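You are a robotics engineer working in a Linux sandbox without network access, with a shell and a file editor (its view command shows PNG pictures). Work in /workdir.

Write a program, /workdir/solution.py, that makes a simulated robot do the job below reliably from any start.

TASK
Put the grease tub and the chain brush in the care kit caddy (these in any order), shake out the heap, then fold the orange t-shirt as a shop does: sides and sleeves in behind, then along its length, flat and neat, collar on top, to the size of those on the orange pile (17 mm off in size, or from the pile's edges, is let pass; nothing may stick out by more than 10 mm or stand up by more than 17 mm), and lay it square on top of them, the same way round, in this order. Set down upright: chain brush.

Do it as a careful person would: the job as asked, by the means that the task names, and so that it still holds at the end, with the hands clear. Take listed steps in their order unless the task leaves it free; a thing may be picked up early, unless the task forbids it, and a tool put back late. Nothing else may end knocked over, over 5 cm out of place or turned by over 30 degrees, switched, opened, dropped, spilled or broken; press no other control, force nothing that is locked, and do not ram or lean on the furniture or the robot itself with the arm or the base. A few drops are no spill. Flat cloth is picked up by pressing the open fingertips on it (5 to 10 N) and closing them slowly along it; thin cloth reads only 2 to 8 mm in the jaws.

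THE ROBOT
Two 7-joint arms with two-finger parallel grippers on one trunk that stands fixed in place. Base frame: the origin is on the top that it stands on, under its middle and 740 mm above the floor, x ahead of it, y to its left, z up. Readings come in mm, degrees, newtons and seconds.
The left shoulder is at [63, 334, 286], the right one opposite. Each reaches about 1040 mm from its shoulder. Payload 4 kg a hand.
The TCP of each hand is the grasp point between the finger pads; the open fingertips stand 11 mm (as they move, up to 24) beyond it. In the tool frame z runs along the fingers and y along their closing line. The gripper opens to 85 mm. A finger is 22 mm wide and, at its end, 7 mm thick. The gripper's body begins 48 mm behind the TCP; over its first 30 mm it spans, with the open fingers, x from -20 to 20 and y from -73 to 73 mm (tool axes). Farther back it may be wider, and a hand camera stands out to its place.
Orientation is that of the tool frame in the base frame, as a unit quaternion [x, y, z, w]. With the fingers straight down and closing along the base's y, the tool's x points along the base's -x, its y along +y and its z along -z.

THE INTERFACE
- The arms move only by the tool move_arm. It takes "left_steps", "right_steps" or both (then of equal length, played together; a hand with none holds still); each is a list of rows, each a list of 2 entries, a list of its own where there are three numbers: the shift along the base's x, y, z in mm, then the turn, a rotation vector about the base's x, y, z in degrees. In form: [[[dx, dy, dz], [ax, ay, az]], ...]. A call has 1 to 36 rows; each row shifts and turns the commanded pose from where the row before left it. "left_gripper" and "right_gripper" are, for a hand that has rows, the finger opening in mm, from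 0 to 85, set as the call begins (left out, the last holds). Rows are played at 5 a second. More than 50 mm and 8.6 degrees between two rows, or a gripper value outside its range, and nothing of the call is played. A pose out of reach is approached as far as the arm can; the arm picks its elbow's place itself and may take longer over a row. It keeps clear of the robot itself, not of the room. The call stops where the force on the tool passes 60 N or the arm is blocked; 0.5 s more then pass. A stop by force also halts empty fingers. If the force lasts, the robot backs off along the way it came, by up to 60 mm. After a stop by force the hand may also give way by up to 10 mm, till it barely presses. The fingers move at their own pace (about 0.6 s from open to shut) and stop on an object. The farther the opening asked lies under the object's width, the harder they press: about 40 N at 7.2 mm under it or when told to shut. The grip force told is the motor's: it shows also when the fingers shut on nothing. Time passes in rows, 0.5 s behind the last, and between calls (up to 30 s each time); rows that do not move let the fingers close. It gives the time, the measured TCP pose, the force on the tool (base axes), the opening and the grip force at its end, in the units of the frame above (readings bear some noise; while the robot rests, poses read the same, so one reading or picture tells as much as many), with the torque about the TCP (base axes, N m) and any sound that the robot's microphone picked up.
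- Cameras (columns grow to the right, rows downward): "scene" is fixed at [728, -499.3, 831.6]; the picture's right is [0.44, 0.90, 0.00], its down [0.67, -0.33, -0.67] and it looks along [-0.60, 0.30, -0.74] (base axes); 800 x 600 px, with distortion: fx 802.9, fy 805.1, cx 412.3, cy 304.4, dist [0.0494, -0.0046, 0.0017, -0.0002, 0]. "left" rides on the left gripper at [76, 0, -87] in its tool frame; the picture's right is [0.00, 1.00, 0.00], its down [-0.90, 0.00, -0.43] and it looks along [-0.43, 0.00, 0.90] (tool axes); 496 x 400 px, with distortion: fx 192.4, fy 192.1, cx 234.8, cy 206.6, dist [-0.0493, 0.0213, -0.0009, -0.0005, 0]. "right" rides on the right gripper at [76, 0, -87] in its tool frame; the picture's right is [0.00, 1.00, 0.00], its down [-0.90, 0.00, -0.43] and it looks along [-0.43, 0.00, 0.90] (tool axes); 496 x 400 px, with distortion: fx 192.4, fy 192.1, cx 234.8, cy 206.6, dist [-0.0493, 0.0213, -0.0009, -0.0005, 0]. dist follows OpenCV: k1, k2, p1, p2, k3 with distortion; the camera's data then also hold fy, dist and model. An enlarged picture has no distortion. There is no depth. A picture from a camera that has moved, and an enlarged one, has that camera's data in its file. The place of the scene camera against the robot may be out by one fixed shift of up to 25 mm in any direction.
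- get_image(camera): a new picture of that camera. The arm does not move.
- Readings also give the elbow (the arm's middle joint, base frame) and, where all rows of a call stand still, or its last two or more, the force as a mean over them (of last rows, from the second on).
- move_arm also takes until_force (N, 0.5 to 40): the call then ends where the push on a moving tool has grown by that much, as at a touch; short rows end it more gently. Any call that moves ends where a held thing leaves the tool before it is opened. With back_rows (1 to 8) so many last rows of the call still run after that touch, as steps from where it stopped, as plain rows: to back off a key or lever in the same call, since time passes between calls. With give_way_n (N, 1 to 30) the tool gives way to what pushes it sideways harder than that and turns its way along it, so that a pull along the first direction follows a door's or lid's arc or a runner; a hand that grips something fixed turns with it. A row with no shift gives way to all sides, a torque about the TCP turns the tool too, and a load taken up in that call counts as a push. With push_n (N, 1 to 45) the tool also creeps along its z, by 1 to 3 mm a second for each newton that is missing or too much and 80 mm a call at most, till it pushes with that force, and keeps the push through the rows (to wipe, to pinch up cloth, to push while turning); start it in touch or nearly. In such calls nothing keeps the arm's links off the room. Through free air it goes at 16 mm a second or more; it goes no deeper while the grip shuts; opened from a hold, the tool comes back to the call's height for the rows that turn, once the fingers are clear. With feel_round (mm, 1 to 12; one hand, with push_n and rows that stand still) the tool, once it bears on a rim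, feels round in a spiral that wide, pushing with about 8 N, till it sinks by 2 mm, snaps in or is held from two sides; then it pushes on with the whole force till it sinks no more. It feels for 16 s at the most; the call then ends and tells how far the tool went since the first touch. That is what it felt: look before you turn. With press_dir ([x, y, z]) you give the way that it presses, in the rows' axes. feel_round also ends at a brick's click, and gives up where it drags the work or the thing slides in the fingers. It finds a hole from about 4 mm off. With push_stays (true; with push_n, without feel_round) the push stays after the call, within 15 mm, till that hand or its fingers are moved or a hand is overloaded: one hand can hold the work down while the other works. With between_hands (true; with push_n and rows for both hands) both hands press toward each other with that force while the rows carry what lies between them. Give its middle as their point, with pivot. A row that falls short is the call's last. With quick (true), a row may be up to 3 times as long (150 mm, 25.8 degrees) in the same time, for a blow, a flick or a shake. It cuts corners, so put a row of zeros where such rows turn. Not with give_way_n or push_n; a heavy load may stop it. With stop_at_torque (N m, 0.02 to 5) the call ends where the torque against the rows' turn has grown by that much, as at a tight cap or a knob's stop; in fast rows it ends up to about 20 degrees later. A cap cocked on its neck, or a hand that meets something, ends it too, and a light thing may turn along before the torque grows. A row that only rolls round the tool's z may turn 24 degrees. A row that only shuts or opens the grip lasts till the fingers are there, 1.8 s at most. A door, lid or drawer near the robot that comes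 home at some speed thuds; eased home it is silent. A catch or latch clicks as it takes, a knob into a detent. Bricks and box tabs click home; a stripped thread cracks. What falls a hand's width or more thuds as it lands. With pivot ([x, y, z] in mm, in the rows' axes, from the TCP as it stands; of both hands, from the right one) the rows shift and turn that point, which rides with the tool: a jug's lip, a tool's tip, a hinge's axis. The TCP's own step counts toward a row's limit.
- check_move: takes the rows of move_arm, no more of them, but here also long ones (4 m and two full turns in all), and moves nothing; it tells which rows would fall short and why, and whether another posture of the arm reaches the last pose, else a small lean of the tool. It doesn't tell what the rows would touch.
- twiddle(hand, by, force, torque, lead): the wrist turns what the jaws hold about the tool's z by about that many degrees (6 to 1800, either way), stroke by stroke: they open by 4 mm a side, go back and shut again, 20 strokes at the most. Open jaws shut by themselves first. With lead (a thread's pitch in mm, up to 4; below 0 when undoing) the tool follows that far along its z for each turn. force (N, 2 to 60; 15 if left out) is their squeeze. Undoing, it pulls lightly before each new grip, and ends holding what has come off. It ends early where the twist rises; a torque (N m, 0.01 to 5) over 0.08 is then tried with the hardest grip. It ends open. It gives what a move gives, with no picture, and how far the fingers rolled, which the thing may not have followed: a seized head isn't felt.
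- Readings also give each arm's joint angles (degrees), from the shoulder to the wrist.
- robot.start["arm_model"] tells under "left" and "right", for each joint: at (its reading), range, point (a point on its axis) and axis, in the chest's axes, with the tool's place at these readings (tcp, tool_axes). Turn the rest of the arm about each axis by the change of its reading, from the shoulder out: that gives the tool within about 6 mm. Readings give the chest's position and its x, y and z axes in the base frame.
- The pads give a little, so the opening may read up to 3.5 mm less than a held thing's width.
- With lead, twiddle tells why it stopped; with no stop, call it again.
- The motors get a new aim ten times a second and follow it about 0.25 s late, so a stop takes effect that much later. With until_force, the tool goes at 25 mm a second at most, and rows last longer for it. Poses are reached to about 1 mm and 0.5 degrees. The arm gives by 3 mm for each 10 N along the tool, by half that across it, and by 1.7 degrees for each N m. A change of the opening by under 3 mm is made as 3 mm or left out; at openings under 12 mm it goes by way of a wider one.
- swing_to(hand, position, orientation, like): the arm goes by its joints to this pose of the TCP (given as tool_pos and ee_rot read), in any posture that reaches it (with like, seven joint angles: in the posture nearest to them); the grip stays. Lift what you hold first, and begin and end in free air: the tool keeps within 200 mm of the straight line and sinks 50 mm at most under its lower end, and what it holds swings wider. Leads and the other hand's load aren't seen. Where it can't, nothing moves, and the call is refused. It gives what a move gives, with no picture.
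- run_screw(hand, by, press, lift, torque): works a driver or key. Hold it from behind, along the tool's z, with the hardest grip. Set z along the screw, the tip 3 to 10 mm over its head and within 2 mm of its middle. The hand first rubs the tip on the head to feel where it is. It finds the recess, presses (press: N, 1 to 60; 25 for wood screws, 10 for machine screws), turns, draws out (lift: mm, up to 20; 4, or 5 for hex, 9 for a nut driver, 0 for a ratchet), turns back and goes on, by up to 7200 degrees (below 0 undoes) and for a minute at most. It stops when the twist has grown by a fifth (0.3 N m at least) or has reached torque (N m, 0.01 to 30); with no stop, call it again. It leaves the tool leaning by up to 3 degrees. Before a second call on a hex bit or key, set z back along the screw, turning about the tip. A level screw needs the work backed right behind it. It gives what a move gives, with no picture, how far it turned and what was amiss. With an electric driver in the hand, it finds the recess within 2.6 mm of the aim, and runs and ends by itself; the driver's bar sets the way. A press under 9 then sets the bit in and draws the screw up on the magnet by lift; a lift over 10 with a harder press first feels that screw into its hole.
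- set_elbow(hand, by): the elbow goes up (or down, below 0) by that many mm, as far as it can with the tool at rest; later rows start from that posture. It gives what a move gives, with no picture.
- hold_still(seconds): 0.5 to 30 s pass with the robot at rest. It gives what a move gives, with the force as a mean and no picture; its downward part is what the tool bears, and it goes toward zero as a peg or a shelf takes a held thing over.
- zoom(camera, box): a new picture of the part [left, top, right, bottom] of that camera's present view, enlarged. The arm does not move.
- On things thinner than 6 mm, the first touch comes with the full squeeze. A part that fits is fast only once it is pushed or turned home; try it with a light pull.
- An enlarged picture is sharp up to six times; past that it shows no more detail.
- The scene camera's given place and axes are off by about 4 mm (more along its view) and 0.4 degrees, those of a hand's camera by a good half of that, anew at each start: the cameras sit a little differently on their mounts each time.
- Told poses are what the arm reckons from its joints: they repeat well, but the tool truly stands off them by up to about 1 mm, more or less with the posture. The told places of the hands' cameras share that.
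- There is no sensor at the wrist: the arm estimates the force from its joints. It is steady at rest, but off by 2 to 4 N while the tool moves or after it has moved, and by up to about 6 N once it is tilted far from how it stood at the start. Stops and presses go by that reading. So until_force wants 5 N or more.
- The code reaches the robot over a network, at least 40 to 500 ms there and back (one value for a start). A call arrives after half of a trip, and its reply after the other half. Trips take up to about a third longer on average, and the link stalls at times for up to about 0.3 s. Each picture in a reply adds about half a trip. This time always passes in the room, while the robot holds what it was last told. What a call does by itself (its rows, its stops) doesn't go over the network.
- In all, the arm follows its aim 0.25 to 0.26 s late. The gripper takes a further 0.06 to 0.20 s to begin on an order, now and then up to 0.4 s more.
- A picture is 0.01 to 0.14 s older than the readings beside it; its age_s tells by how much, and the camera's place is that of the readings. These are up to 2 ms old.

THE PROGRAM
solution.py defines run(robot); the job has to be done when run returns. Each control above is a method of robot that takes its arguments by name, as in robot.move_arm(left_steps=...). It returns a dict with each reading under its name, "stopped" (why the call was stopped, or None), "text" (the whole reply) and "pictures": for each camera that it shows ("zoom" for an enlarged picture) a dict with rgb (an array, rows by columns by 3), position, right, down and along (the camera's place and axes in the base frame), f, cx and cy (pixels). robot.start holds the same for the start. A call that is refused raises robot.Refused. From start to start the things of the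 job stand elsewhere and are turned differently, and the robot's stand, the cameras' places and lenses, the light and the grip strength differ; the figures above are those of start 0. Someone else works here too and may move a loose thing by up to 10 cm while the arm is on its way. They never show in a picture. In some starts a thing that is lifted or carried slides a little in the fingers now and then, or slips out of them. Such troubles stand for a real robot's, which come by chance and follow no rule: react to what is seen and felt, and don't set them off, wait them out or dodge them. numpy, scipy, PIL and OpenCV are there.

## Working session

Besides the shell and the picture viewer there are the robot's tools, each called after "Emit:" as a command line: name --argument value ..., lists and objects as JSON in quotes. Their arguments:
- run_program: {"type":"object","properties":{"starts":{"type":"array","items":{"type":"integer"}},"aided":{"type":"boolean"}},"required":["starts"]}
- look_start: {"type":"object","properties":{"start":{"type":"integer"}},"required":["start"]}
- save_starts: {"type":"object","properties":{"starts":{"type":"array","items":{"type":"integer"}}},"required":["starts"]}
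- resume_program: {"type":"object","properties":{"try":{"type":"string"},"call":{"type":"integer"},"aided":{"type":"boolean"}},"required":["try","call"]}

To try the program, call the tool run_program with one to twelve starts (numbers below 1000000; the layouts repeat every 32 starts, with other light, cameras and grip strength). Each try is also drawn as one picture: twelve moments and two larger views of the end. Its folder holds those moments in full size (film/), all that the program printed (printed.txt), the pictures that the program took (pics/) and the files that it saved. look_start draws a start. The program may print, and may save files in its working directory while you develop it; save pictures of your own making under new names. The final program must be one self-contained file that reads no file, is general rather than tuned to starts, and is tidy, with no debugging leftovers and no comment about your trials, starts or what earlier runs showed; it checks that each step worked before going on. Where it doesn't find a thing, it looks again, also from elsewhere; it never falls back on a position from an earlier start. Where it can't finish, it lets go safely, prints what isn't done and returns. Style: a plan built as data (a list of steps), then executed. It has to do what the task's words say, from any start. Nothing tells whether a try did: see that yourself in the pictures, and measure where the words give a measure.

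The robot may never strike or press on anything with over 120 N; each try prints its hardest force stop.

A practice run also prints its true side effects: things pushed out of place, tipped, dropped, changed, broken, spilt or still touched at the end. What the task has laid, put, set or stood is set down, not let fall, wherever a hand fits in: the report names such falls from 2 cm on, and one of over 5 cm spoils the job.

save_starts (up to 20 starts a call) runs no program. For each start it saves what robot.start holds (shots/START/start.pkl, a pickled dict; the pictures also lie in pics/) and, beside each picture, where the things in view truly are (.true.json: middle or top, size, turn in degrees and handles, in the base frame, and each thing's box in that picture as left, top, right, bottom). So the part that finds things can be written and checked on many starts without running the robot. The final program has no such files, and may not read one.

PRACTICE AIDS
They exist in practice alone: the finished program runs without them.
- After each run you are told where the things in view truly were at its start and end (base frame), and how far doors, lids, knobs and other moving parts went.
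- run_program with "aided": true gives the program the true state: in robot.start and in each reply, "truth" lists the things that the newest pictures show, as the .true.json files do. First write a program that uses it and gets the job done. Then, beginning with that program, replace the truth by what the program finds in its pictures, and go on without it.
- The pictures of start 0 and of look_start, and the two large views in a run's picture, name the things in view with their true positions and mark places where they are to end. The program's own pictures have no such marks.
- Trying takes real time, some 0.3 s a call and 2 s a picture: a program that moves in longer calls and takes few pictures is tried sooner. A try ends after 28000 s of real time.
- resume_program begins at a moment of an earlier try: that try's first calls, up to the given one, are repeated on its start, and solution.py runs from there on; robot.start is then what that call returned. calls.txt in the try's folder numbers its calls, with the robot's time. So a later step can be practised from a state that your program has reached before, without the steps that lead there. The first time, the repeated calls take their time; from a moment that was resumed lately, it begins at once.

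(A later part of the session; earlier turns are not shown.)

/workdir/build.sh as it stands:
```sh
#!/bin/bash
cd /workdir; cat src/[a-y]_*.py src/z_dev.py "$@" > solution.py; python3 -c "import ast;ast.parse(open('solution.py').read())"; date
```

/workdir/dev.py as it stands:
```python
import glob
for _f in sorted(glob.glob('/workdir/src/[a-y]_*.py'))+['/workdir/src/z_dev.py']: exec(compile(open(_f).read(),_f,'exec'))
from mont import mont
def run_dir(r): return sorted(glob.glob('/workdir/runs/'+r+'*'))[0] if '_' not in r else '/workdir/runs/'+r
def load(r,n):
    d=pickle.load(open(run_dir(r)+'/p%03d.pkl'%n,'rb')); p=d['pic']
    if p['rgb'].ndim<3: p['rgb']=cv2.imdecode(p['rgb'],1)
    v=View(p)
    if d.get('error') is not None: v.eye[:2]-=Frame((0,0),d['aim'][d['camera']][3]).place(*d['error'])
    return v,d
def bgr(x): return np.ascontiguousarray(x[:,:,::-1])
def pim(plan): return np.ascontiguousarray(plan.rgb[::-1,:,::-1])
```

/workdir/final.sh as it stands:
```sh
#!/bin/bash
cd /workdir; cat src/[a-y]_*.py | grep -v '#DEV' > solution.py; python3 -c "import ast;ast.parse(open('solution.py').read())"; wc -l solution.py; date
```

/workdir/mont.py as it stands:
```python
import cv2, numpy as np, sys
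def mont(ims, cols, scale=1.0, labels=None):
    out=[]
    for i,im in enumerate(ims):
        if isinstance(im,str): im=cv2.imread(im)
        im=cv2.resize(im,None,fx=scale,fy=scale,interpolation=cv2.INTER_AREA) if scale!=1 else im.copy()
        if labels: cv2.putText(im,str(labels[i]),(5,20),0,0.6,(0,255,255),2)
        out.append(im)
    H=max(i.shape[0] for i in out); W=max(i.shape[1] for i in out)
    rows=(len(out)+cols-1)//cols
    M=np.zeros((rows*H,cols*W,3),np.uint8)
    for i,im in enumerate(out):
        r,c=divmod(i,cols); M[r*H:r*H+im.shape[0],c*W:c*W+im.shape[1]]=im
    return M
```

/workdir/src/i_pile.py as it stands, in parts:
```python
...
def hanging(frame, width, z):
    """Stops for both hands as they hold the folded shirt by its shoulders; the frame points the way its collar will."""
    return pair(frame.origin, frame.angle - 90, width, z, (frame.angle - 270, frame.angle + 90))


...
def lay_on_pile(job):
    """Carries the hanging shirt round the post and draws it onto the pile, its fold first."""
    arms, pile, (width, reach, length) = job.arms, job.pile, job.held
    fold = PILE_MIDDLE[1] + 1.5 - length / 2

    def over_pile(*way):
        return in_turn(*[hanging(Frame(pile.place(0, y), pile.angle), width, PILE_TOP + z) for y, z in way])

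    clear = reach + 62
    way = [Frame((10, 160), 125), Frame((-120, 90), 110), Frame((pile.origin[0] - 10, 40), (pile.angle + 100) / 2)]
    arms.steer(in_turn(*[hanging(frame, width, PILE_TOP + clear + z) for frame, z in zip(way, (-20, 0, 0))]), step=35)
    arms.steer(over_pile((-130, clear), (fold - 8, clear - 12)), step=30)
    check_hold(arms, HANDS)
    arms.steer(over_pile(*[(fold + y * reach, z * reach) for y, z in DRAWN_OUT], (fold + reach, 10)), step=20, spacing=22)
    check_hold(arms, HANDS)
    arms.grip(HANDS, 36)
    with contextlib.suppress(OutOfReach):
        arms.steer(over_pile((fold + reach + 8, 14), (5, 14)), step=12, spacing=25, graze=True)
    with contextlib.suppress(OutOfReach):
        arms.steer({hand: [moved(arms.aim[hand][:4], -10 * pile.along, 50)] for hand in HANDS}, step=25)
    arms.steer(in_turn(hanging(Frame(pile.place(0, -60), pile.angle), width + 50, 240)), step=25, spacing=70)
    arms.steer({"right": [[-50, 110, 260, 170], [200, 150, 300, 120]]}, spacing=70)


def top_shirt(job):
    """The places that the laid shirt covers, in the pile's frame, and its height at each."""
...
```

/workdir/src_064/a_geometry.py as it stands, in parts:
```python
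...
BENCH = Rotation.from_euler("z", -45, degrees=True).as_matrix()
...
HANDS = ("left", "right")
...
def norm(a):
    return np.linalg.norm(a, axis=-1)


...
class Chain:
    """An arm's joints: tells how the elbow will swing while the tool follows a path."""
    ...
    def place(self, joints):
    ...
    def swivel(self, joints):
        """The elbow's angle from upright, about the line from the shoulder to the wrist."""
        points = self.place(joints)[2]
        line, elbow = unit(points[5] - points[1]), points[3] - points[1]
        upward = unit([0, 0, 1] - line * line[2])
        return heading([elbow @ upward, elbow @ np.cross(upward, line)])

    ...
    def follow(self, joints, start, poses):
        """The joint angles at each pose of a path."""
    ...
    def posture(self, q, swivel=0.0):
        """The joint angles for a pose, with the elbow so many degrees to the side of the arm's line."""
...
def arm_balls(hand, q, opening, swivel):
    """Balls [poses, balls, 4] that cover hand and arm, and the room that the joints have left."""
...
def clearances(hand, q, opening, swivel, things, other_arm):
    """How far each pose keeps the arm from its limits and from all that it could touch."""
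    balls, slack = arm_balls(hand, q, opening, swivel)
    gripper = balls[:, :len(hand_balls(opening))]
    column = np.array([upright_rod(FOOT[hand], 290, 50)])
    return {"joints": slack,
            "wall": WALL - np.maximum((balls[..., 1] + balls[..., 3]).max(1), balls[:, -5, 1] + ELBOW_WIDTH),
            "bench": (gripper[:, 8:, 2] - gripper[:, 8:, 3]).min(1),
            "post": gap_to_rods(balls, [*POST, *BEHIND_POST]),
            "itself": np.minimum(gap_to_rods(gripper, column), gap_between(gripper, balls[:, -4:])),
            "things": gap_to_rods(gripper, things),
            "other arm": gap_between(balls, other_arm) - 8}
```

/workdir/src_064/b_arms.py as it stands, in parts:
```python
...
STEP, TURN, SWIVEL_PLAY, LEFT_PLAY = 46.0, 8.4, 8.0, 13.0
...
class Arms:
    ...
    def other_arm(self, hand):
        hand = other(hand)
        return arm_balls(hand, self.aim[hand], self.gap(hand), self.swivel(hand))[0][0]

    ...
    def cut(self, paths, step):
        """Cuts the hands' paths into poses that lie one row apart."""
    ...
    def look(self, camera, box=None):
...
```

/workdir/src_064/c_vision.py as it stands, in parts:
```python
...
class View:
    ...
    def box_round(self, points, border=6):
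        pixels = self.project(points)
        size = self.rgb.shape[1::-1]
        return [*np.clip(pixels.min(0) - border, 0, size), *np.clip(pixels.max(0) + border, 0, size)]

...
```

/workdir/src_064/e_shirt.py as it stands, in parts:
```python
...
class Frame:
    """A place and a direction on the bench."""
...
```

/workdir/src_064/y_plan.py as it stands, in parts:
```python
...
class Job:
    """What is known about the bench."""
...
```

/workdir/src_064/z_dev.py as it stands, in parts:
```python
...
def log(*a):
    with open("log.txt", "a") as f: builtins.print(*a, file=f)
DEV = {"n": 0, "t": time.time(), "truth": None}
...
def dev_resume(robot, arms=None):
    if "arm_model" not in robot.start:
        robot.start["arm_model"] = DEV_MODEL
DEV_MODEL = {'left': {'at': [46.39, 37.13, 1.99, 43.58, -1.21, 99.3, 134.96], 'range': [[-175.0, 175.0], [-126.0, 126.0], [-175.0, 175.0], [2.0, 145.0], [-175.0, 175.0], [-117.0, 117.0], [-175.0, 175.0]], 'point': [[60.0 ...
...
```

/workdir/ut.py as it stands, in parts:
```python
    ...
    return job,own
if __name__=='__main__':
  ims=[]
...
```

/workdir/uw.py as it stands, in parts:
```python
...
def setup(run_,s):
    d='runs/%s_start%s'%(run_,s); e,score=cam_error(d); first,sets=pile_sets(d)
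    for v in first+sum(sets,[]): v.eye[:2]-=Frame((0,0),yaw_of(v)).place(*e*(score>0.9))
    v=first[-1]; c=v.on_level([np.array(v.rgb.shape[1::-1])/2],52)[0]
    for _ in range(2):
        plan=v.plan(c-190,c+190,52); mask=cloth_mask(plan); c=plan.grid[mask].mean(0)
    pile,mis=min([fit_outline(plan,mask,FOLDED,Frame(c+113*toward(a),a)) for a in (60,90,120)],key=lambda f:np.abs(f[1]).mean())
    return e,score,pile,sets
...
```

```bash
cd /workdir; cat > k1.py <<'E'
from dev import *
import re,json
P={}
for f in sorted(glob.glob('runs/0[56]*/log.txt')):
    m=re.findall(r'^pile \[\s*(\S+)\s+(\S+?)\s*\] (\S+)',open(f).read(),re.M)
    if m: P[int(f.split('start')[1].split('/')[0])%32]=tuple(map(float,m[-1]))
for r in ('064','067'):
    for s,t in json.load(open('truth_%s.json'%r)).items():
        F=Frame((BENCH.T@[t[0],t[1],0])[:2],135+t[2]); o=F.place(0,106); print(s,int(s)%32,o.round(),F.angle,P.get(int(s)%32))
        P.setdefault(int(s)%32,(*o.round().tolist(),F.angle))
json.dump(P,open('pile_poses.json','w'))
print(len(P)); 
for k,p in sorted(P.items(),key=lambda i:-i[1][0]): print(k,p,Frame(p[:2],p[2]).place(0,-106).round())
E
python3 k1.py
```

```text
100 4 [-253.   26.] 92 (-254.0, 25.0, 92.9)
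102 6 [-290.  144.] 101 (-290.0, 146.0, 100.6)
103 7 [-234.   47.] 76 (-235.0, 46.0, 76.9)
104 8 [-174.   49.] 65 (-178.0, 49.0, 65.8)
105 9 [-287.  107.] 74 (-290.0, 107.0, 74.6)
106 10 [-180.  121.] 84 (-180.0, 118.0, 83.8)
107 11 [-245.  129.] 76 (-247.0, 129.0, 76.6)
108 12 [-225.   99.] 76 (-228.0, 97.0, 76.7)
109 13 [-247.   64.] 75 (-248.0, 59.0, 76.2)
110 14 [-221.   43.] 90 (-221.0, 44.0, 88.9)
111 15 [-299.   75.] 89 (-301.0, 75.0, 90.1)
112 16 [-268.  122.] 81 (-268.0, 120.0, 81.3)
113 17 [-251.  112.] 112 (-251.0, 111.0, 112.9)
114 18 [-189.   71.] 65 (-189.0, 73.0, 65.3)
115 19 [-294.  110.] 103 (-295.0, 109.0, 103.2)
116 20 [-310.  106.] 102 (-310.0, 102.0, 101.6)
117 21 [-323.   65.] 108 (-326.0, 67.0, 108.0)
118 22 [-267.  121.] 71 (-264.0, 121.0, 68.6)
119 23 [-223.   34.] 90 (-221.0, 31.0, 90.3)
120 24 [-222.  105.] 71 (-222.0, 101.0, 70.9)
121 25 [-307.   55.] 98 (-299.0, 70.0, 90.6)
122 26 [-327.   45.] 117 (-328.0, 45.0, 117.8)
123 27 [-169.   68.] 86 (-171.0, 69.0, 86.9)
31
27 (-171.0, 69.0, 86.9) [-177.  -37.]
1 (-174.0, 30.0, 81.9) [-189.  -75.]
8 (-178.0, 49.0, 65.8) [-221.  -48.]
10 (-180.0, 118.0, 83.8) [-191.   13.]
18 (-189.0, 73.0, 65.3) [-233.  -23.]
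2 (-207.0, 129.0, 66.3) [-250.   32.]
14 (-221.0, 44.0, 88.9) [-223.  -62.]
23 (-221.0, 31.0, 90.3) [-220.  -75.]
24 (-222.0, 101.0, 70.9) [-257.    1.]
12 (-228.0, 97.0, 76.7) [-252.   -6.]
5 (-233.0, 39.0, 92.9) [-228.  -67.]
29 (-233.0, 51.0, 77.3) [-256.  -52.]
7 (-235.0, 46.0, 76.9) [-259.  -57.]
11 (-247.0, 129.0, 76.6) [-272.   26.]
13 (-248.0, 59.0, 76.2) [-273.  -44.]
17 (-251.0, 111.0, 112.9) [-210.   13.]
4 (-254.0, 25.0, 92.9) [-249.  -81.]
22 (-264.0, 121.0, 68.6) [-303.   22.]
16 (-268.0, 120.0, 81.3) [-284.   15.]
31 (-277.0, 98.0, 80.6) [-294.   -7.]
9 (-290.0, 107.0, 74.6) [-318.    5.]
6 (-290.0, 146.0, 100.6) [-271.   42.]
19 (-295.0, 109.0, 103.2) [-271.    6.]
25 (-299.0, 70.0, 90.6) [-298.  -36.]
15 (-301.0, 75.0, 90.1) [-301.  -31.]
30 (-307.0, 76.0, 109.4) [-272.  -24.]
20 (-310.0, 102.0, 101.6) [-289.   -2.]
3 (-318.0, 119.0, 90.8) [-317.   13.]
21 (-326.0, 67.0, 108.0) [-293.  -34.]
26 (-328.0, 45.0, 117.8) [-279.  -49.]
0 (-347.0, 137.0, 74.3) [-376.   35.]
```

```bash
cd /workdir; cat dev.py; cat > k2.py <<'E'
"k2.py [layouts]: lay_on_pile on a kinematic stand-in"
from dev import *
import json,sys,time
POSES={int(k):v for k,v in json.load(open('pile_poses.json')).items()}
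class Fake(Arms):
    def __init__(self,aim,sw):
        self.chain={h:Chain(h,DEV_MODEL[h]) for h in HANDS}; self.things=np.zeros((0,7)); self.aim={h:np.array(aim[h],float) for h in HANDS}
        self.J={h:self.chain[h].posture(self.aim[h],sw[h]) for h in HANDS}; self.g={h:6 for h in HANDS}; self.worst={}; self.calls=0; self.trace=[]
    def joints(self,h): return self.J[h]
    def gap(self,h): return self.g[h]
    def measured(self,h): return self.aim[h].copy()
    def note(self):
        sw={h:self.chain[h].swivel(self.J[h]) for h in HANDS}; row={}
        for h in HANDS:
            c=clearances(h,self.aim[h],self.g[h],sw[h],self.things,self.other_arm(h)); row[h]=c
            for k,v in c.items():
                if v[0]<self.worst.get(h[0]+'.'+k,(12,))[0]: self.worst[h[0]+'.'+k]=(int(v[0]),self.calls)
        a=arm_balls('left',self.aim['left'],self.g['left'],sw['left'])[0][0]; b=self.other_arm('left')
        D=norm(a[:,None,:3]-b[:,:3])-a[:,None,3]-b[:,3]
        self.trace.append('%2d L %s sw %3d R %s sw %3d other %3d %s post %3d joints %3d %3d'%(self.calls,self.aim['left'].round().astype(int),sw['left'],self.aim['right'].round().astype(int),sw['right'],row['left']['other arm'][0],tuple(map(int,np.unravel_index(D.argmin(),D.shape))),row['right']['post'][0],row['left']['joints'][0],row['right']['joints'][0]))
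    def go(self,paths,step=STEP,grip=None,**o):
        ch=self.cut({h:np.atleast_2d(p) for h,p in paths.items()},step); self.calls+=1
        for h in ch:
            if grip is not None: self.g[h]=grip
        for i in range(1,len(next(iter(ch.values())))):
            for h in ch: self.J[h]=self.chain[h].follow(self.J[h],self.aim[h],[ch[h][i]])[0]; self.aim[h]=ch[h][i].copy()
            self.note()
    def swing(self,h,q,swivel=0.): self.aim[h]=np.array(q,float); self.J[h]=self.chain[h].posture(self.aim[h],swivel); self.calls+=1; self.note()
    def set_elbow(self,h,s): self.swing(h,self.aim[h],s)
class J: pass
def trial(s,held=(145,152,222),shift=(0,0,0)):
    p=np.add(POSES[s],shift); job=J(); job.pile=Frame(p[:2],p[2]); job.held=held
    st=hanging(Frame((172,220),162.5),held[0],320)
    job.arms=A=Fake({'left':[*st['left'],0,0],'right':[*st['right'],-17,-17]},{'left':0,'right':-40})
    lay_on_pile.__globals__['check_hold']=lambda *a:None; lay_on_pile.__globals__['log']=lambda *a:None
    lay_on_pile(job); return A
if __name__=='__main__':
    ss=[int(a) for a in sys.argv[1:] if a.isdigit()] or sorted(POSES,key=lambda s:-POSES[s][0])
    for s in ss:
      for held in [(145,152,222)]+[(130,140,215),(158,165,228)]*('w' in sys.argv):
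        t=time.time(); A=trial(s,held)
        print(s,POSES[s],held,A.calls,'%.1fs'%(time.time()-t),str({k:v for k,v in A.worst.items() if v[0]<10 and k!='r.other arm'}).replace(' ',''),flush=True)
        if 'v' in sys.argv: print('\n'.join(A.trace))
E
python3 k2.py 27 v | awk 'NR==1||NR>45' | cut -c1-170 | head -75; python3 k2.py 27 1 8 10 18 14 23 25 17 w
```

```text
import glob
for _f in sorted(glob.glob('/workdir/src/[a-y]_*.py'))+['/workdir/src/z_dev.py']: exec(compile(open(_f).read(),_f,'exec'))
from mont import mont
def run_dir(r): return sorted(glob.glob('/workdir/runs/'+r+'*'))[0] if '_' not in r else '/workdir/runs/'+r
def load(r,n):
    d=pickle.load(open(run_dir(r)+'/p%03d.pkl'%n,'rb')); p=d['pic']
    if p['rgb'].ndim<3: p['rgb']=cv2.imdecode(p['rgb'],1)
    v=View(p)
    if d.get('error') is not None: v.eye[:2]-=Frame((0,0),d['aim'][d['camera']][3]).place(*d['error'])
    return v,d
def bgr(x): return np.ascontiguousarray(x[:,:,::-1])
def pim(plan): return np.ascontiguousarray(plan.rgb[::-1,:,::-1])
27 [-171.0, 69.0, 86.9] (145, 152, 222) 22 3.5s {'l.wall':(4,4),'r.post':(-2,13),'l.otherarm':(-14,13)}
13 L [-254 -129  194 -183   -4    7] sw   0 R [-110 -136  194  177   27  -47] sw -15 other  17 (8, 15) post  35 joints 144  41
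13 L [-254 -114  183 -183   -4    7] sw   0 R [-109 -122  183  177   27  -47] sw -15 other  16 (24, 14) post  38 joints 153  40
13 L [-253 -100  171 -183   -3    2] sw   0 R [-108 -108  171  177   27  -47] sw -15 other  11 (8, 17) post  28 joints 181  39
13 L [-252  -86  159 -183   -3   -2] sw   0 R [-107  -94  159  177   27  -47] sw -15 other   6 (8, 17) post  14 joints 170  38
13 L [-252  -83  156 -183   -3   -3] sw   0 R [-107  -90  156  177   20  -46] sw -15 other  -9 (24, 14) post  10 joints 164  59
13 L [-252  -79  153 -183   -2   -3] sw   0 R [-107  -87  153  177   14  -46] sw -15 other -14 (24, 14) post   7 joints 157  80
13 L [-251  -76  150 -183   -1   -4] sw   0 R [-107  -84  150  177    7  -45] sw -15 other  -5 (24, 14) post   3 joints 151 100
13 L [-251  -72  146 -183    0   -4] sw   0 R [-106  -80  146  177    0  -45] sw -16 other  14 (24, 14) post   0 joints 144 120
13 L [-250  -58  133 -183    0    0] sw   0 R [-106  -66  133  177    0  -37] sw -14 other  23 (8, 15) post  -2 joints 146 136
13 L [-250  -44  121 -183    0    0] sw   0 R [-105  -52  121  177    0  -37] sw -14 other  18 (24, 14) post  -1 joints 128 137
13 L [-249  -34  110 -183    4    0] sw   0 R [-104  -42  110  177    0  -30] sw -12 other  21 (18, 15) post   2 joints 118 153
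13 L [-249  -23   99 -183    4    0] sw   0 R [-104  -31   99  177    0  -30] sw -12 other  21 (18, 15) post  10 joints 104 154
13 L [-248  -12   88 -183    0    0] sw   0 R [-103  -20   88  177   -8  -29] sw -13 other  19 (18, 15) post  17 joints  85 182
13 L [-247   -1   80 -183    0    0] sw   0 R [-103   -9   80  177   -8  -29] sw -14 other  19 (18, 15) post  23 joints  72 182
13 L [-247   10   72 -183    0    0] sw   0 R [-102    2   72  177   -8  -29] sw -14 other  19 (18, 15) post  30 joints  59 181
14 L [-247   10   72 -183    0    0] sw   0 R [-102    2   72  177   -8  -29] sw -14 other  19 (18, 15) post  21 joints  59 181
14 L [-247   10   72 -183    0    0] sw   0 R [-102    2   72  177   -8  -29] sw -14 other  19 (18, 15) post  21 joints  59 181
15 L [-247   14   73 -183    0    0] sw   0 R [-102    6   80  177  -11  -27] sw -14 other  19 (18, 15) post  23 joints  56 192
15 L [-246   18   74 -183    0    0] sw   0 R [-102   10   88  177  -15  -26] sw -15 other  22 (18, 15) post  24 joints  52 202
15 L [-246   28   74 -183    0    0] sw   0 R [-101   20   88  177  -15  -26] sw -15 other  22 (18, 15) post  29 joints  43 199
15 L [-245   38   74 -183    0    0] sw   0 R [-101   30   88  177  -15  -26] sw -15 other  22 (18, 15) post  34 joints  34 195
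15 L [-245   48   75 -183    1    2] sw   0 R [-100   40   86  177  -16  -21] sw -14 other  22 (18, 15) post  34 joints  36 210
15 L [-244   58   76 -183    2    3] sw   0 R [-99  50  84 177 -17 -17] sw -13 other  22 (18, 15) post  34 joints  37 211
15 L [-244   68   76 -183    2    3] sw   0 R [-99  60  84 177 -17 -17] sw -13 other  22 (18, 15) post  41 joints  28 218
15 L [-243   78   76 -183    2    3] sw   0 R [-98  70  84 177 -17 -17] sw -13 other  22 (18, 15) post  48 joints  20 218
16 L [-243   75   88 -183    2    3] sw   0 R [-98  68  97 177 -17 -17] sw -13 other  22 (18, 15) post  46 joints  28 214
16 L [-243   73  101 -183    2    3] sw   0 R [-99  65 109 177 -17 -17] sw -12 other  22 (18, 15) post  44 joints  37 209
16 L [-244   70  113 -183    2    3] sw   0 R [-99  63 122 177 -17 -17] sw -12 other  22 (18, 15) post  43 joints  46 204
16 L [-244   68  126 -183    2    3] sw   0 R [-99  60 134 177 -17 -17] sw -12 other  22 (18, 15) post  41 joints  55 199
17 L [-248   59  145 -183    1    2] sw   0 R [-95  51 152 177 -15 -18] sw -11 other  24 (18, 15) post  36 joints  68 185
17 L [-253   50  164 -183    1    1] sw   0 R [-92  41 170 177 -14 -20] sw -11 other  26 (18, 15) post  30 joints  83 171
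17 L [-258   41  183 -183    0    0] sw   0 R [-88  32 187 177 -12 -21] sw -10 other  28 (18, 15) post  24 joints  97 158
17 L [-262   32  202 -183    0    0] sw   0 R [-84  23 205 177  -8 -22] sw -10 other  29 (18, 15) post  20 joints 118 138
17 L [-267   23  221 -183    0    0] sw   0 R [-81  13 222 177  -4 -23] sw -10 other  30 (18, 15) post  17 joints 133 119
17 L [-272   14  240 -183    0    0] sw   0 R [-77   4 240 177   0 -24] sw -10 other  32 (18, 15) post  13 joints 143 100
18 L [-272   14  240 -183    0    0] sw   0 R [-72  22 243 176   0 -17] sw  -9 other  37 (18, 15) post  16 joints 143 108
18 L [-272   14  240 -183    0    0] sw   0 R [-68  39 247 175   0 -11] sw  -7 other  43 (18, 15) post  20 joints 143 118
18 L [-272   14  240 -183    0    0] sw   0 R [-63  57 250 173   0  -4] sw  -6 other  50 (18, 15) post  25 joints 143 129
18 L [-272   14  240 -183    0    0] sw   0 R [-57  83 255 172   0  -2] sw  -6 other  71 (18, 15) post  46 joints 143 129
18 L [-272   14  240 -183    0    0] sw   0 R [-50 110 260 170   0   0] sw  -5 other  78 (25, 16) post  69 joints 143 129
19 L [-272   14  240 -183    0    0] sw   0 R [-50 110 260 170   0   0] sw -16 other  78 (25, 16) post  69 joints 143 125
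20 L [-272   14  240 -183    0    0] sw   0 R [-19 115 265 164   0   0] sw -13 other  89 (25, 16) post  75 joints 143 127
20 L [-272   14  240 -183    0    0] sw   0 R [ 12 120 270 158   0   0] sw -11 other 107 (24, 15) post  88 joints 143 128
20 L [-272   14  240 -183    0    0] sw   0 R [ 44 125 275 151   0   0] sw  -9 other 126 (24, 15) post 105 joints 143 128
20 L [-272   14  240 -183    0    0] sw   0 R [ 75 130 280 145   0   0] sw  -7 other 150 (24, 15) post 116 joints 143 127
21 L [-272   14  240 -183    0    0] sw   0 R [ 75 130 280 145   0   0] sw -15 other 150 (24, 15) post 116 joints 143 124
22 L [-272   14  240 -183    0    0] sw   0 R [106 135 285 139   0   0] sw -12 other 178 (25, 17) post 116 joints 143 124
22 L [-272   14  240 -183    0    0] sw   0 R [138 140 290 132   0   0] sw -10 other 203 (25, 17) post 116 joints 143 123
22 L [-272   14  240 -183    0    0] sw   0 R [169 145 295 126   0   0] sw  -8 other 231 (25, 17) post 116 joints 143 121
22 L [-272   14  240 -183    0    0] sw   0 R [200 150 300 120   0   0] sw  -7 other 262 (25, 17) post 116 joints 143 119
27 [-171.0, 69.0, 86.9] (145, 152, 222) 22 3.4s {'l.wall':(4,4),'r.post':(-2,13),'l.otherarm':(-14,13)}
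27 [-171.0, 69.0, 86.9] (130, 140, 215) 30 3.4s {'l.wall':(8,8),'l.otherarm':(-17,12),'r.joints':(9,12),'r.post':(-1,16)}
27 [-171.0, 69.0, 86.9] (158, 165, 228) 23 3.4s {'r.wall':(0,1),'l.wall':(9,7),'l.otherarm':(8,10),'r.post':(0,13)}
1 [-174.0, 30.0, 81.9] (145, 152, 222) 21 3.5s {'l.wall':(4,4),'l.otherarm':(4,7),'r.post':(-2,10)}
1 [-174.0, 30.0, 81.9] (130, 140, 215) 26 3.5s {'l.wall':(8,8),'r.post':(-2,11),'l.otherarm':(-4,11)}
1 [-174.0, 30.0, 81.9] (158, 165, 228) 30 3.6s {'r.wall':(0,1),'l.wall':(3,7),'r.post':(-10,12)}
8 [-178.0, 49.0, 65.8] (145, 152, 222) 19 3.5s {'l.wall':(0,4),'r.post':(5,7)}
8 [-178.0, 49.0, 65.8] (130, 140, 215) 28 3.6s {'l.wall':(8,8),'r.post':(4,13)}
8 [-178.0, 49.0, 65.8] (158, 165, 228) 22 3.5s {'r.wall':(0,1),'l.wall':(3,7),'r.post':(8,10)}
10 [-180.0, 118.0, 83.8] (145, 152, 222) 18 3.4s {'l.wall':(4,4),'r.post':(5,7),'l.otherarm':(-2,8)}
10 [-180.0, 118.0, 83.8] (130, 140, 215) 21 3.4s {'l.wall':(8,8),'r.post':(-1,12),'l.otherarm':(-37,13)}
10 [-180.0, 118.0, 83.8] (158, 165, 228) 18 3.3s {'r.wall':(0,1),'l.wall':(3,7),'r.post':(5,11)}
18 [-189.0, 73.0, 65.3] (145, 152, 222) 13 3.5s {'l.wall':(0,4)}
18 [-189.0, 73.0, 65.3] (130, 140, 215) 24 3.5s {'l.wall':(8,8),'r.post':(9,13)}
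18 [-189.0, 73.0, 65.3] (158, 165, 228) 22 3.5s {'r.wall':(0,1),'l.wall':(3,7)}
14 [-221.0, 44.0, 88.9] (145, 152, 222) 18 3.5s {'l.wall':(0,4)}
14 [-221.0, 44.0, 88.9] (130, 140, 215) 25 3.6s {'l.wall':(8,8),'r.post':(5,11)}
14 [-221.0, 44.0, 88.9] (158, 165, 228) 22 3.6s {'r.wall':(0,1),'l.wall':(9,7),'r.post':(9,10),'l.otherarm':(2,12)}
23 [-221.0, 31.0, 90.3] (145, 152, 222) 20 3.6s {'l.wall':(0,4),'r.post':(3,5)}
23 [-221.0, 31.0, 90.3] (130, 140, 215) 24 3.7s {'l.wall':(8,8),'r.post':(8,13)}
23 [-221.0, 31.0, 90.3] (158, 165, 228) 22 3.5s {'r.wall':(0,1),'l.wall':(9,7),'r.post':(3,12)}
25 [-299.0, 70.0, 90.6] (145, 152, 222) 21 3.7s {'l.wall':(4,4)}
25 [-299.0, 70.0, 90.6] (130, 140, 215) 27 3.6s {'l.wall':(8,8)}
25 [-299.0, 70.0, 90.6] (158, 165, 228) 24 3.7s {'r.wall':(0,1),'l.wall':(9,7)}
17 [-251.0, 111.0, 112.9] (145, 152, 222) 16 3.4s {'l.wall':(0,4),'l.otherarm':(0,6),'r.post':(9,7)}
17 [-251.0, 111.0, 112.9] (130, 140, 215) 19 3.5s {'l.wall':(8,8),'r.post':(6,11),'l.otherarm':(-9,11)}
17 [-251.0, 111.0, 112.9] (158, 165, 228) 21 3.4s {'r.wall':(0,1),'l.wall':(9,7),'r.post':(5,13),'l.otherarm':(-27,13)}
```

```bash
cd /workdir; cat us.py; python3 us.py 067 121 113; python3 - <<'E'
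from uw import *
for s in ('121','113'):
    e,score,pile,sets=setup('067',s); print(s,e,pile.origin,pile.angle)
E
sed -n 215,245p runs/067_start121/calls.txt | awk '{printf "%s:%s:%s ", $1,$2,substr($4,1,5)}'
```

```text
from uw import *
ims=[]
for s in sys.argv[2:]:
    d='runs/%s_start%s'%(sys.argv[1],s); e=cam_error(d)[0]; sc=sorted(glob.glob(d+'/pics/*_scene.png'))[1][-13:-10]
    v=[v for v in views(d) if v.name<sc][-1]; v.eye[:2]-=Frame((0,0),yaw_of(v)).place(*e)
    plan=v.plan(np.add(CLOTH_AREA[0], [-60, 0]), CLOTH_AREA[1],12); mask=cloth_mask(plan)
    job=J(); job.sight=plan,mask; c=plan.grid[mask].mean(0); job.shirt=Frame(c+118*toward(-17),-17)
    own=align_frame(job,-200); own=align_frame(job,-200)
    rows = np.array([side_edges(own, -50, 6), side_edges(own, -90, 25)])
    places, top = np.array([rows[:, 1].max() + 20, rows[:, 0].min() - 20]), collar_top(own)
    edge = max(own[abs(own[:, 0] - x) < 9, 1].max() for x in places)
    fold = np.mean([own[abs(own[:, 0] - x) < 15, 1].min() for x in places / 2])
    inner = top - np.clip(85 + 1.6 * (top - fold - 235), 70, 115)
    X,Y=np.meshgrid(np.arange(125,-125,-1.),np.arange(30,-270,-1.)); px=v.project(np.dstack([job.shirt.place(X,Y),X*0+12])).astype(np.float32)
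    im=bgr(cv2.remap(v.rgb,px[...,0],px[...,1],cv2.INTER_CUBIC)); im=np.clip(im*190./np.median(im[100:200,80:170,2]),0,255).astype(np.uint8)
    for x in places: cv2.rectangle(im,(int(125-x-11),int(30-min(edge+2,inner+84))),(int(125-x+11),int(30-inner)),(255,255,0),1)
    cv2.putText(im,'%s L%d'%(s,top-fold),(3,290),0,0.6,(0,255,255),2); ims.append(im)
n=6; ims+=[ims[0]*0]*(-len(ims)%n)
cv2.imwrite('v/a.png',np.vstack([np.hstack(ims[i:i+n]) for i in range(0,len(ims),n)]))
121 [0.66605205 0.89798366] [-301.26645383   70.78603847] 91.30224463945288
113 [ 0.49240388 -0.08682409] [-250.32203681  109.88592225] 113.11465814640174
215:412.3:move_ 216:413.2:set_e 217:414.3:move_ 218:415.2:set_e 219:416.1:move_ 220:417.0:set_e 221:417.9:move_ 222:419.7:move_ 223:422.0:move_ 224:424.8:move_ 225:426.4:move_ 226:428.5:move_ 227:431.4:move_ 228:432.6:set_e 229:434.2:move_ 230:435.6:set_e 231:436.6:move_ 232:438.9:move_ 233:439.0:get_i 234:439.2:zoom 235:441.1:move_ 236:441.2:get_i 237:441.4:zoom 238:443.7:move_ 239:443.9:get_i 240:444.1:zoom 241:447.8:move_ 242:450.2:move_ 243:451.2:move_ 244:453.6:move_ 245:454.7:move_ 
```

```bash
cd /workdir; cp -r src src_067; sed -i 's/rows = np.array(\[side_edges(own, -50, 6)/rows = np.array([side_edges(own, -33, 3) + [8, -8], side_edges(own, -50, 6)/; s/^    X,Y=np.meshgrid/    print(s,"held",np.ptp(places),inner-fold+5,top-fold-16)\n    X,Y=np.meshgrid/' us.py; python3 us.py 067 121 113 123; cat > k3.py <<'E'
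from k2 import *
POSES[99]=(-301.27,70.79,91.3)
import k2
A=trial(99,tuple(map(float,sys.argv[1:4]))); print('\n'.join(A.trace[30:75])); print(A.J)
E
```

```text
121 held 141.2230005999739 151.5718595591096 224.713567401484
113 held 129.04637665690223 153.46651017214958 221.55581637975075
123 held 138.34080961531174 152.85082697254245 222.5819550457626
```

View /workdir/v/a.png

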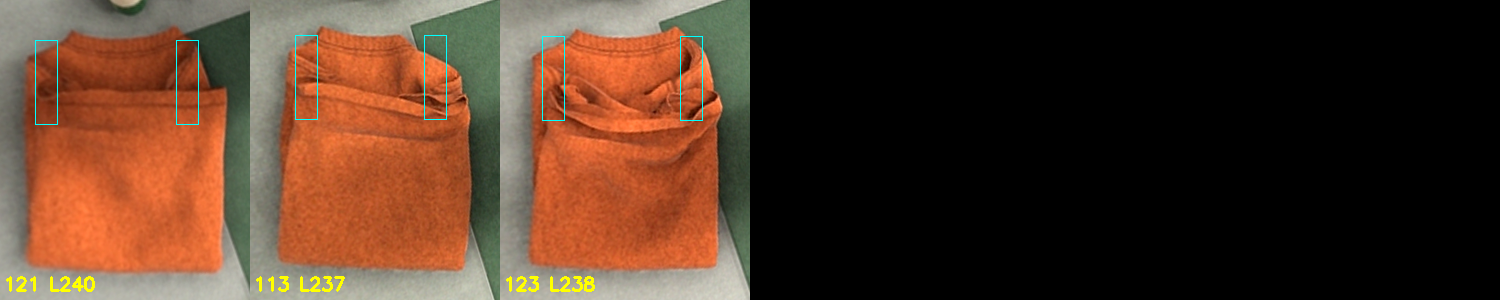

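```bash
cd /workdir; cat > ex42.py <<'E'


def run(robot):
    dev_resume(robot)
    job = Job(robot)
    job.pile = Frame((-301.27, 70.79), 91.3); job.held = (141.2, 151.6, 224.7)
    job.arms.camera_error["left"] += [0.67, 0.9]
    job.arms.opening = {h: 0 for h in HANDS}
    for h in HANDS: job.arms.aim[h][2] = 320
    DEV["calls"] = 184
    go = job.arms.go
    box = job.arms.look("scene").box_round([[u, v, z] for u in (-420, -180) for v in (-180, 90) for z in (0, 260)])
    def go2(*a, **k):
        r = go(*a, **k)
        if job.arms.aim["left"][0] < -330 and job.arms.aim["left"][2] < 270: job.arms.look("scene", box)
        return r
    job.arms.go = go2
    lay_on_pile(job)
    job.arms.go = go
    top_shirt(job)
E
./build.sh ex42.py
```

```text
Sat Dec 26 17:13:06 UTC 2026
```

Emit:
resume_program --try "067_start121" --call 184

```text
start 121: the program ran to its end; ended at 436 s after 55 calls; force stops 0; side effects: none; picture: runs/069_start121/film.png
truly, at the start (base frame, mm): grease tub middle [275.0, -300.0, 19.0], turned -50.0 degrees; care kit caddy top [304.0, -471.0, 4.0], turned -45.0 degrees; chain brush middle [226.0, -348.0, 18.0], turned -34.0 degrees; orange t-shirt middle [346.0, 0.0, 22.0], its own corners (two of the hem, then the upper outer ends) [[290.0, 4.0, 3.0], [352.0, 3.0, 2.0], [344.0, -70.0, 1.0], [363.0, 122.0, 2.0]], the middle of its top edge [403.0, 9.0, 2.0], 22% lying open; care kit caddy middle [335.0, -440.0, 11.0], turned -45.0 degrees; oil bottle middle [320.0, -250.0, 44.0], turned -45.0 degrees; wash bottle middle [364.0, -206.0, 49.0], turned -45.0 degrees; yellow polishing cloth middle [517.0, -225.0, 16.0], its own corners [[541.0, -240.0, 1.0], [476.0, -301.0, 1.0], [583.0, -285.0, 48.0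], [618.0, -147.0, 1.0]], 27% lying open; bottle cap middle [178.0, -392.0, 10.0], turned -45.0 degrees; bottle cap middle [144.0, -426.0, 10.0], turned -45.0 degrees
truly, at the end (base frame, mm): grease tub middle [355.0, -464.0, 23.0], turned -50.0 degrees; care kit caddy top [304.0, -471.0, 4.0], turned -45.0 degrees; chain brush middle [266.0, -471.0, 22.0], turned -35.0 degrees; orange t-shirt middle [-234.0, 220.0, 74.0], its own corners (two of the hem, then the upper outer ends) [[-189.0, 280.0, 69.0], [-137.0, 235.0, 70.0], [-221.0, 261.0, 73.0], [-182.0, 214.0, 75.0]], the middle of its top edge [-138.0, 282.0, 51.0], 28% lying open; folded orange t-shirt middle [-237.0, 187.0, 52.0], turned -46.0 degrees; folded orange t-shirt middle [-228.0, 194.0, 31.0], turned -45.0 degrees; folded orange t-shirt middle [-235.0, 191.0, 10.0], turned -48.0 degrees; wash bottle middle [364.0, -206.0, 49.0], turned -45.0 degrees; oil bottle middle [320.0, -250.0, 44.0], turned -45.0 degrees
```

```bash
cd /workdir; ./final.sh >/dev/null; cut -c1-190 runs/069_start121/log.txt | grep -v " pic "; python3 - <<'E'
from dev import *
fs=sorted(glob.glob('runs/069_start121/p*.pkl')); ims=[]
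for f in fs[1:]:
    d=pickle.load(open(f,'rb'))
    if d['camera']=='scene' or d['pic'].get('dist') is None or not np.any(d['pic']['dist']):
        im=cv2.resize(bgr(cv2.imdecode(d['pic']['rgb'],1)),(300,300)); cv2.putText(im,f[-7:-4]+' %d %d'%tuple(d['aim']['left'][1:3]),(3,16),0,0.5,(0,255,255),2); ims.append(im)
n=5; ims=ims[-15:]; ims+=[ims[0]*0]*(-len(ims)%n)
cv2.imwrite('v/a.png',np.vstack([np.hstack(ims[i:i+n]) for i in range(0,len(ims),n)]))
E
```

```text
#186 l  8 r 14 t372.5 [-48, 120, 255, -145, 0, 0] e0.9 F [1, 1, 1] gap 8.7  sw-5 q 72 -11 -15 121 -3 69 103 
#186 r  8 r 14 t372.5 [67, 200, 255, 215, -26, -15] e0.9 F [-1, 0, -2] gap 7.1  sw-37 q 19 38 -59 84 2 74 97 
#187 elbow left by 1 sw -6 -> -6 want 0 [ 72. -12. -15. 122.  -4.  70. 104.] 373.5 [ 0.2  0.3 -0.9  0.2 -0.1 -0.4]  []
#188 elbow right by -26 sw -38 -> -49 want -48 [ 16.  45. -71.  84.  12.  76.  88.] 374.8 [-0.3  0.1 -0.9  0.1 -0.1  0. ]  []
#189 l  2 r 14 t375.9 [-82, 106, 260, -149, 0, 0] e0.5 F [1, 1, 1] gap 8.7  sw-9 q 75 -13 -19 121 -5 71 101 
#189 r  2 r 14 t375.9 [37, 179, 260, 212, -26, -15] e0.9 F [1, -3, 0] gap 7.1  sw-47 q 18 42 -71 86 11 72 81 
#190 elbow left by 2 sw -9 -> -9 want 0 [ 75. -14. -19. 122.  -5.  71. 101.] 376.8 [ 0.3 -0.2 -0.5  0.2 -0.4 -0.4]  []
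#191 l  2 r 14 t378.6 [-115, 92, 265, -152, 3, 1] e1.9 F [1, 0, 0] gap 8.7  sw-14 q 78 -15 -28 120 -4 72 92 
#191 r  2 r 14 t378.6 [7, 158, 265, 208, -21, -12] e0.6 F [0, 1, -3] gap 7.1  sw-41 q 24 36 -69 88 11 70 72 
#192 elbow left by 5 sw -14 -> -15 want 0 [ 78. -16. -29. 121.  -4.  73.  92.] 379.6 [ 1.7 -0.5 -0.7  0.2 -0.1 -0.5]  []
#193 elbow right by -18 sw -41 -> -50 want -48 [ 22.  42. -78.  88.  19.  72.  65.] 380.8 [-0.3  0.4 -0.6  0.2 -0.1  0.3]  []
#194 l  2 r 18 t381.9 [-151, 79, 270, -156, 3, 2] e1.3 F [2, 1, -1] gap 8.7  sw-17 q 80 -15 -35 119 -5 74 87 
#194 r  2 r 18 t381.9 [-24, 135, 270, 204, -21, -12] e1.1 F [-1, -2, -1] gap 7.1  sw-46 q 26 39 -76 89 16 70 58 
#195 elbow left by 7 sw -17 -> -17 want 0 [ 81. -16. -35. 119.  -5.  74.  88.] 382.8 [ 1.2 -0.5 -1.   0.3 -0.1 -0.2]  []
#196 l  2 r 11 t383.8 [-185, 65, 275, -160, 3, 2] e1.7 F [2, 0, -1] gap 8.7  sw-17 q 82 -14 -41 116 -6 75 83 
#196 r  2 r 11 t383.8 [-54, 114, 275, 200, -21, -12] e1.0 F [0, -2, -2] gap 7.1  sw-44 q 31 37 -75 89 15 68 51 
#197 elbow left by 8 sw -18 -> -18 want 0 [ 83. -15. -41. 117.  -6.  76.  84.] 384.8 [ 0.5 -0.9 -1.   0.3 -0.3 -0.3]  []
#198 l  2 r  8 t385.8 [-225, 59, 275, -163, 0, 0] e0.6 F [1, 1, -1] gap 8.7  sw-20 q 85 -16 -42 116 -11 75 84 
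#198 r  2 r  8 t385.8 [-92, 101, 275, 197, -26, -15] e0.8 F [0, 1, -2] gap 7.1  sw-46 q 33 39 -75 90 12 63 48 
#199 elbow left by 10 sw -20 -> -20 want 0 [ 85. -16. -42. 117. -11.  75.  85.] 386.8 [ 0.6 -0.3 -0.6  0.1 -0.4 -0.1]  []
#200 l  2 r  9 t387.8 [-264, 53, 275, -165, 0, 0] e1.0 F [2, 1, 0] gap 8.7  sw-20 q 86 -15 -50 115 -12 74 78 
#200 r  2 r  9 t387.8 [-129, 88, 275, 195, -26, -15] e0.7 F [0, 0, -1] gap 7.1  sw-44 q 39 39 -72 88 12 61 43 
#201 elbow left by 11 sw -21 -> -19 want 0 [ 89. -14. -48. 115. -11.  74.  76.] 388.9 [ 1.1 -0.8 -1.   0.2 -0.  -0.2]  []
#202 l  2 r  9 t389.9 [-303, 46, 275, -168, 0, 0] e1.3 F [2, 1, -2] gap 8.7  sw-16 q 89 -11 -57 112 -10 73 69 
#202 r  2 r  9 t389.9 [-167, 74, 274, 192, -26, -15] e1.7 F [0, -1, -2] gap 7.1  sw-43 q 47 39 -68 86 12 60 37 
#203 elbow left by 7 sw -17 -> -16 want 0 [ 90. -12. -57. 113. -10.  73.  70.] 390.9 [ 0.5 -0.4 -1.2  0.1 -0.3 -0.3]  []
#204 l  2 r  8 t391.9 [-342, 38, 275, -171, 0, 0] e1.5 F [1, -1, -1] gap 8.4  sw-8 q 88 -4 -71 109 -5 71 58 
#204 r  2 r  8 t391.9 [-204, 60, 275, 189, -26, -15] e1.0 F [-1, 0, 1] gap 7.1  sw-42 q 54 39 -65 83 12 59 31 
#205 elbow left by 2 sw -8 -> -8 want 0 [ 88.  -5. -71. 110.  -5.  72.  58.] 392.9 [ 0.9 -0.9 -1.1  0.1 -0.3 -0.2]  []
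#206 l  2 r 11 t394.4 [-381, 33, 275, -174, 0, 0] e1.3 F [1, 1, -2] gap 8.4  sw8 q 108 6 -69 105 6 71 39 
#206 r  2 r 11 t394.4 [-242, 47, 275, 186, -26, -15] e1.2 F [0, 2, -2] gap 7.1  sw-41 q 61 40 -62 79 12 59 25 
#207 elbow left by 2 sw 9 -> 3 want 0 [130.   3. -44. 106.   2.  72.  44.] 396.6 [ 0.7 -0.2 -0.7  0.2 -0.3 -0.1]  []
#208 elbow right by -17 sw -41 -> -50 want -48 [ 59.  45. -72.  79.  22.  62.  19.] 397.9 [-0.4  0.4 -0.9  0.3 -0.2  0.1]  []
#209 l  4 r 23 t400.1 [-373, -29, 275, -177, 0, 0] e0.8 F [1, 2, 0] gap 8.4  sw10 q 128 11 -43 99 7 72 48 
#209 r  4 r 23 t400.1 [-232, -22, 275, 183, -26, -15] e1.1 F [3, -1, -2] gap 7.1  sw-44 q 59 38 -72 89 19 54 10 
#210 elbow left by 3 sw 10 -> 0 want 0 [164.   8.  -2. 100.  -0.  72.  56.] 402.4 [-0.1  0.2 -0.8  0.2 -0.4 -0. ]  []
#211 l  8 r 20 t404.6 [-366, -155, 262, -178, 0, 0] e1.4 F [1, 1, 0] gap 8.4  sw3 q 153 22 -5 82 2 75 64 
#211 r  8 r 20 t404.6 [-226, -152, 263, 182, -15, -26] e0.6 F [1, -1, -2] gap 7.1  sw-44 q 72 40 -70 88 13 60 0 
#213 l 16 r 28 t409.7 [-370, 3, 74, -178, 0, -1] e2.6 F [3, -3, 8] gap 8.7  sw4 q 161 22 -8 126 7 31 48 
#213 r 16 r 28 t409.7 [-230, 6, 73, 182, -21, -21] e2.2 F [0, -5, 2] gap 7.8  sw-50 q 63 60 -60 92 30 42 13 
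#215 l  2 r 12 t412.2 [-370, 2, 76, -178, 0, -1] e4.2 F [1, 1, 1] gap 35.6  sw4 q 161 22 -8 126 7 30 47 
#215 r  2 r 12 t412.2 [-231, 6, 75, 182, -22, -22] e3.6 F [1, 0, -3] gap 36.3  sw-51 q 62 60 -61 92 29 42 14 
#217 l  8 r 13 t415.1 [-372, 75, 72, -179, 0, 0] e1.8 F [0, -3, 3] gap 36.0  sw7 q 161 19 -19 135 14 26 30 
#217 r  8 r 13 t415.1 [-229, 79, 83, 181, -26, -15] e3.0 F [-1, -1, -1] gap 36.3  sw-50 q 58 59 -60 91 32 40 17 
#219 l  4 r  6 t417.0 [-372, 65, 123, -179, 0, 0] e1.4 F [0, -1, -1] gap 35.6  sw6 q 154 12 -24 129 8 39 38 
#219 r  4 r  6 t417.0 [-230, 68, 135, 181, -26, -15] e0.4 F [1, -2, -2] gap 36.3  sw-49 q 57 54 -63 90 29 44 16 
#221 l  6 r  6 t419.4 [-395, 9, 241, -179, 0, 0] e0.8 F [-1, 2, 0] gap 35.6  sw4 q 148 8 -26 107 4 65 46 
#221 r  6 r  6 t419.4 [-205, 13, 240, 181, -11, -6] e0.5 F [1, 1, -2] gap 36.3  sw-39 q 70 38 -61 81 27 68 4 
#223 r  8 r  2 t422.4 [13, 120, 269, 157, 0, 0] e1.0 F [0, -1, -4] gap 36.3  sw-25 q 45 23 -57 91 20 76 6 
#225 elbow right by -12 sw -25 -> -33 want -32 [ 41.  28. -68.  91.  27.  79.   1.] 423.9 [ 0.2 -0.3 -0.5  0.1  0.2  0.4]  []
#226 r  4 r  1 t425.6 [138, 140, 290, 133, 0, 0] e0.5 F [0, -1, -3] gap 36.3  sw-23 q 14 18 -69 95 17 77 0 
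#228 elbow right by -14 sw -23 -> -35 want -32 [ 11.  26. -82.  96.  26.  82.  -9.] 427.2 [ 0.  -0.2  0.2  0.3  0.1  0.1]  []
#229 r  2 r  1 t428.4 [201, 150, 300, 120, 0, 0] e0.6 F [2, -1, 0] gap 36.3  sw-33 q -2 23 -83 95 24 82 -9 
#231 l  8 r  1 t430.9 [-277, -5, 299, -120, 0, 0] e0.9 F [0, 1, 1] gap 59.5  sw0 q 134 -1 -16 105 0 76 13 
#234 l  2 r  1 t433.1 [-337, 31, 299, -120, 0, 0] e0.8 F [1, 0, -1] gap 59.5  sw-1 q 139 -2 -24 105 -1 76 0 
#237 l  4 r  1 t435.7 [-217, -38, 298, -120, 0, 0] e1.3 F [0, 1, 2] gap 59.5  sw0 q 125 1 -14 102 0 76 24 
PILE 12
edges [[-76.0, -190.0], [122.0, 39.0]] high 38.0
```

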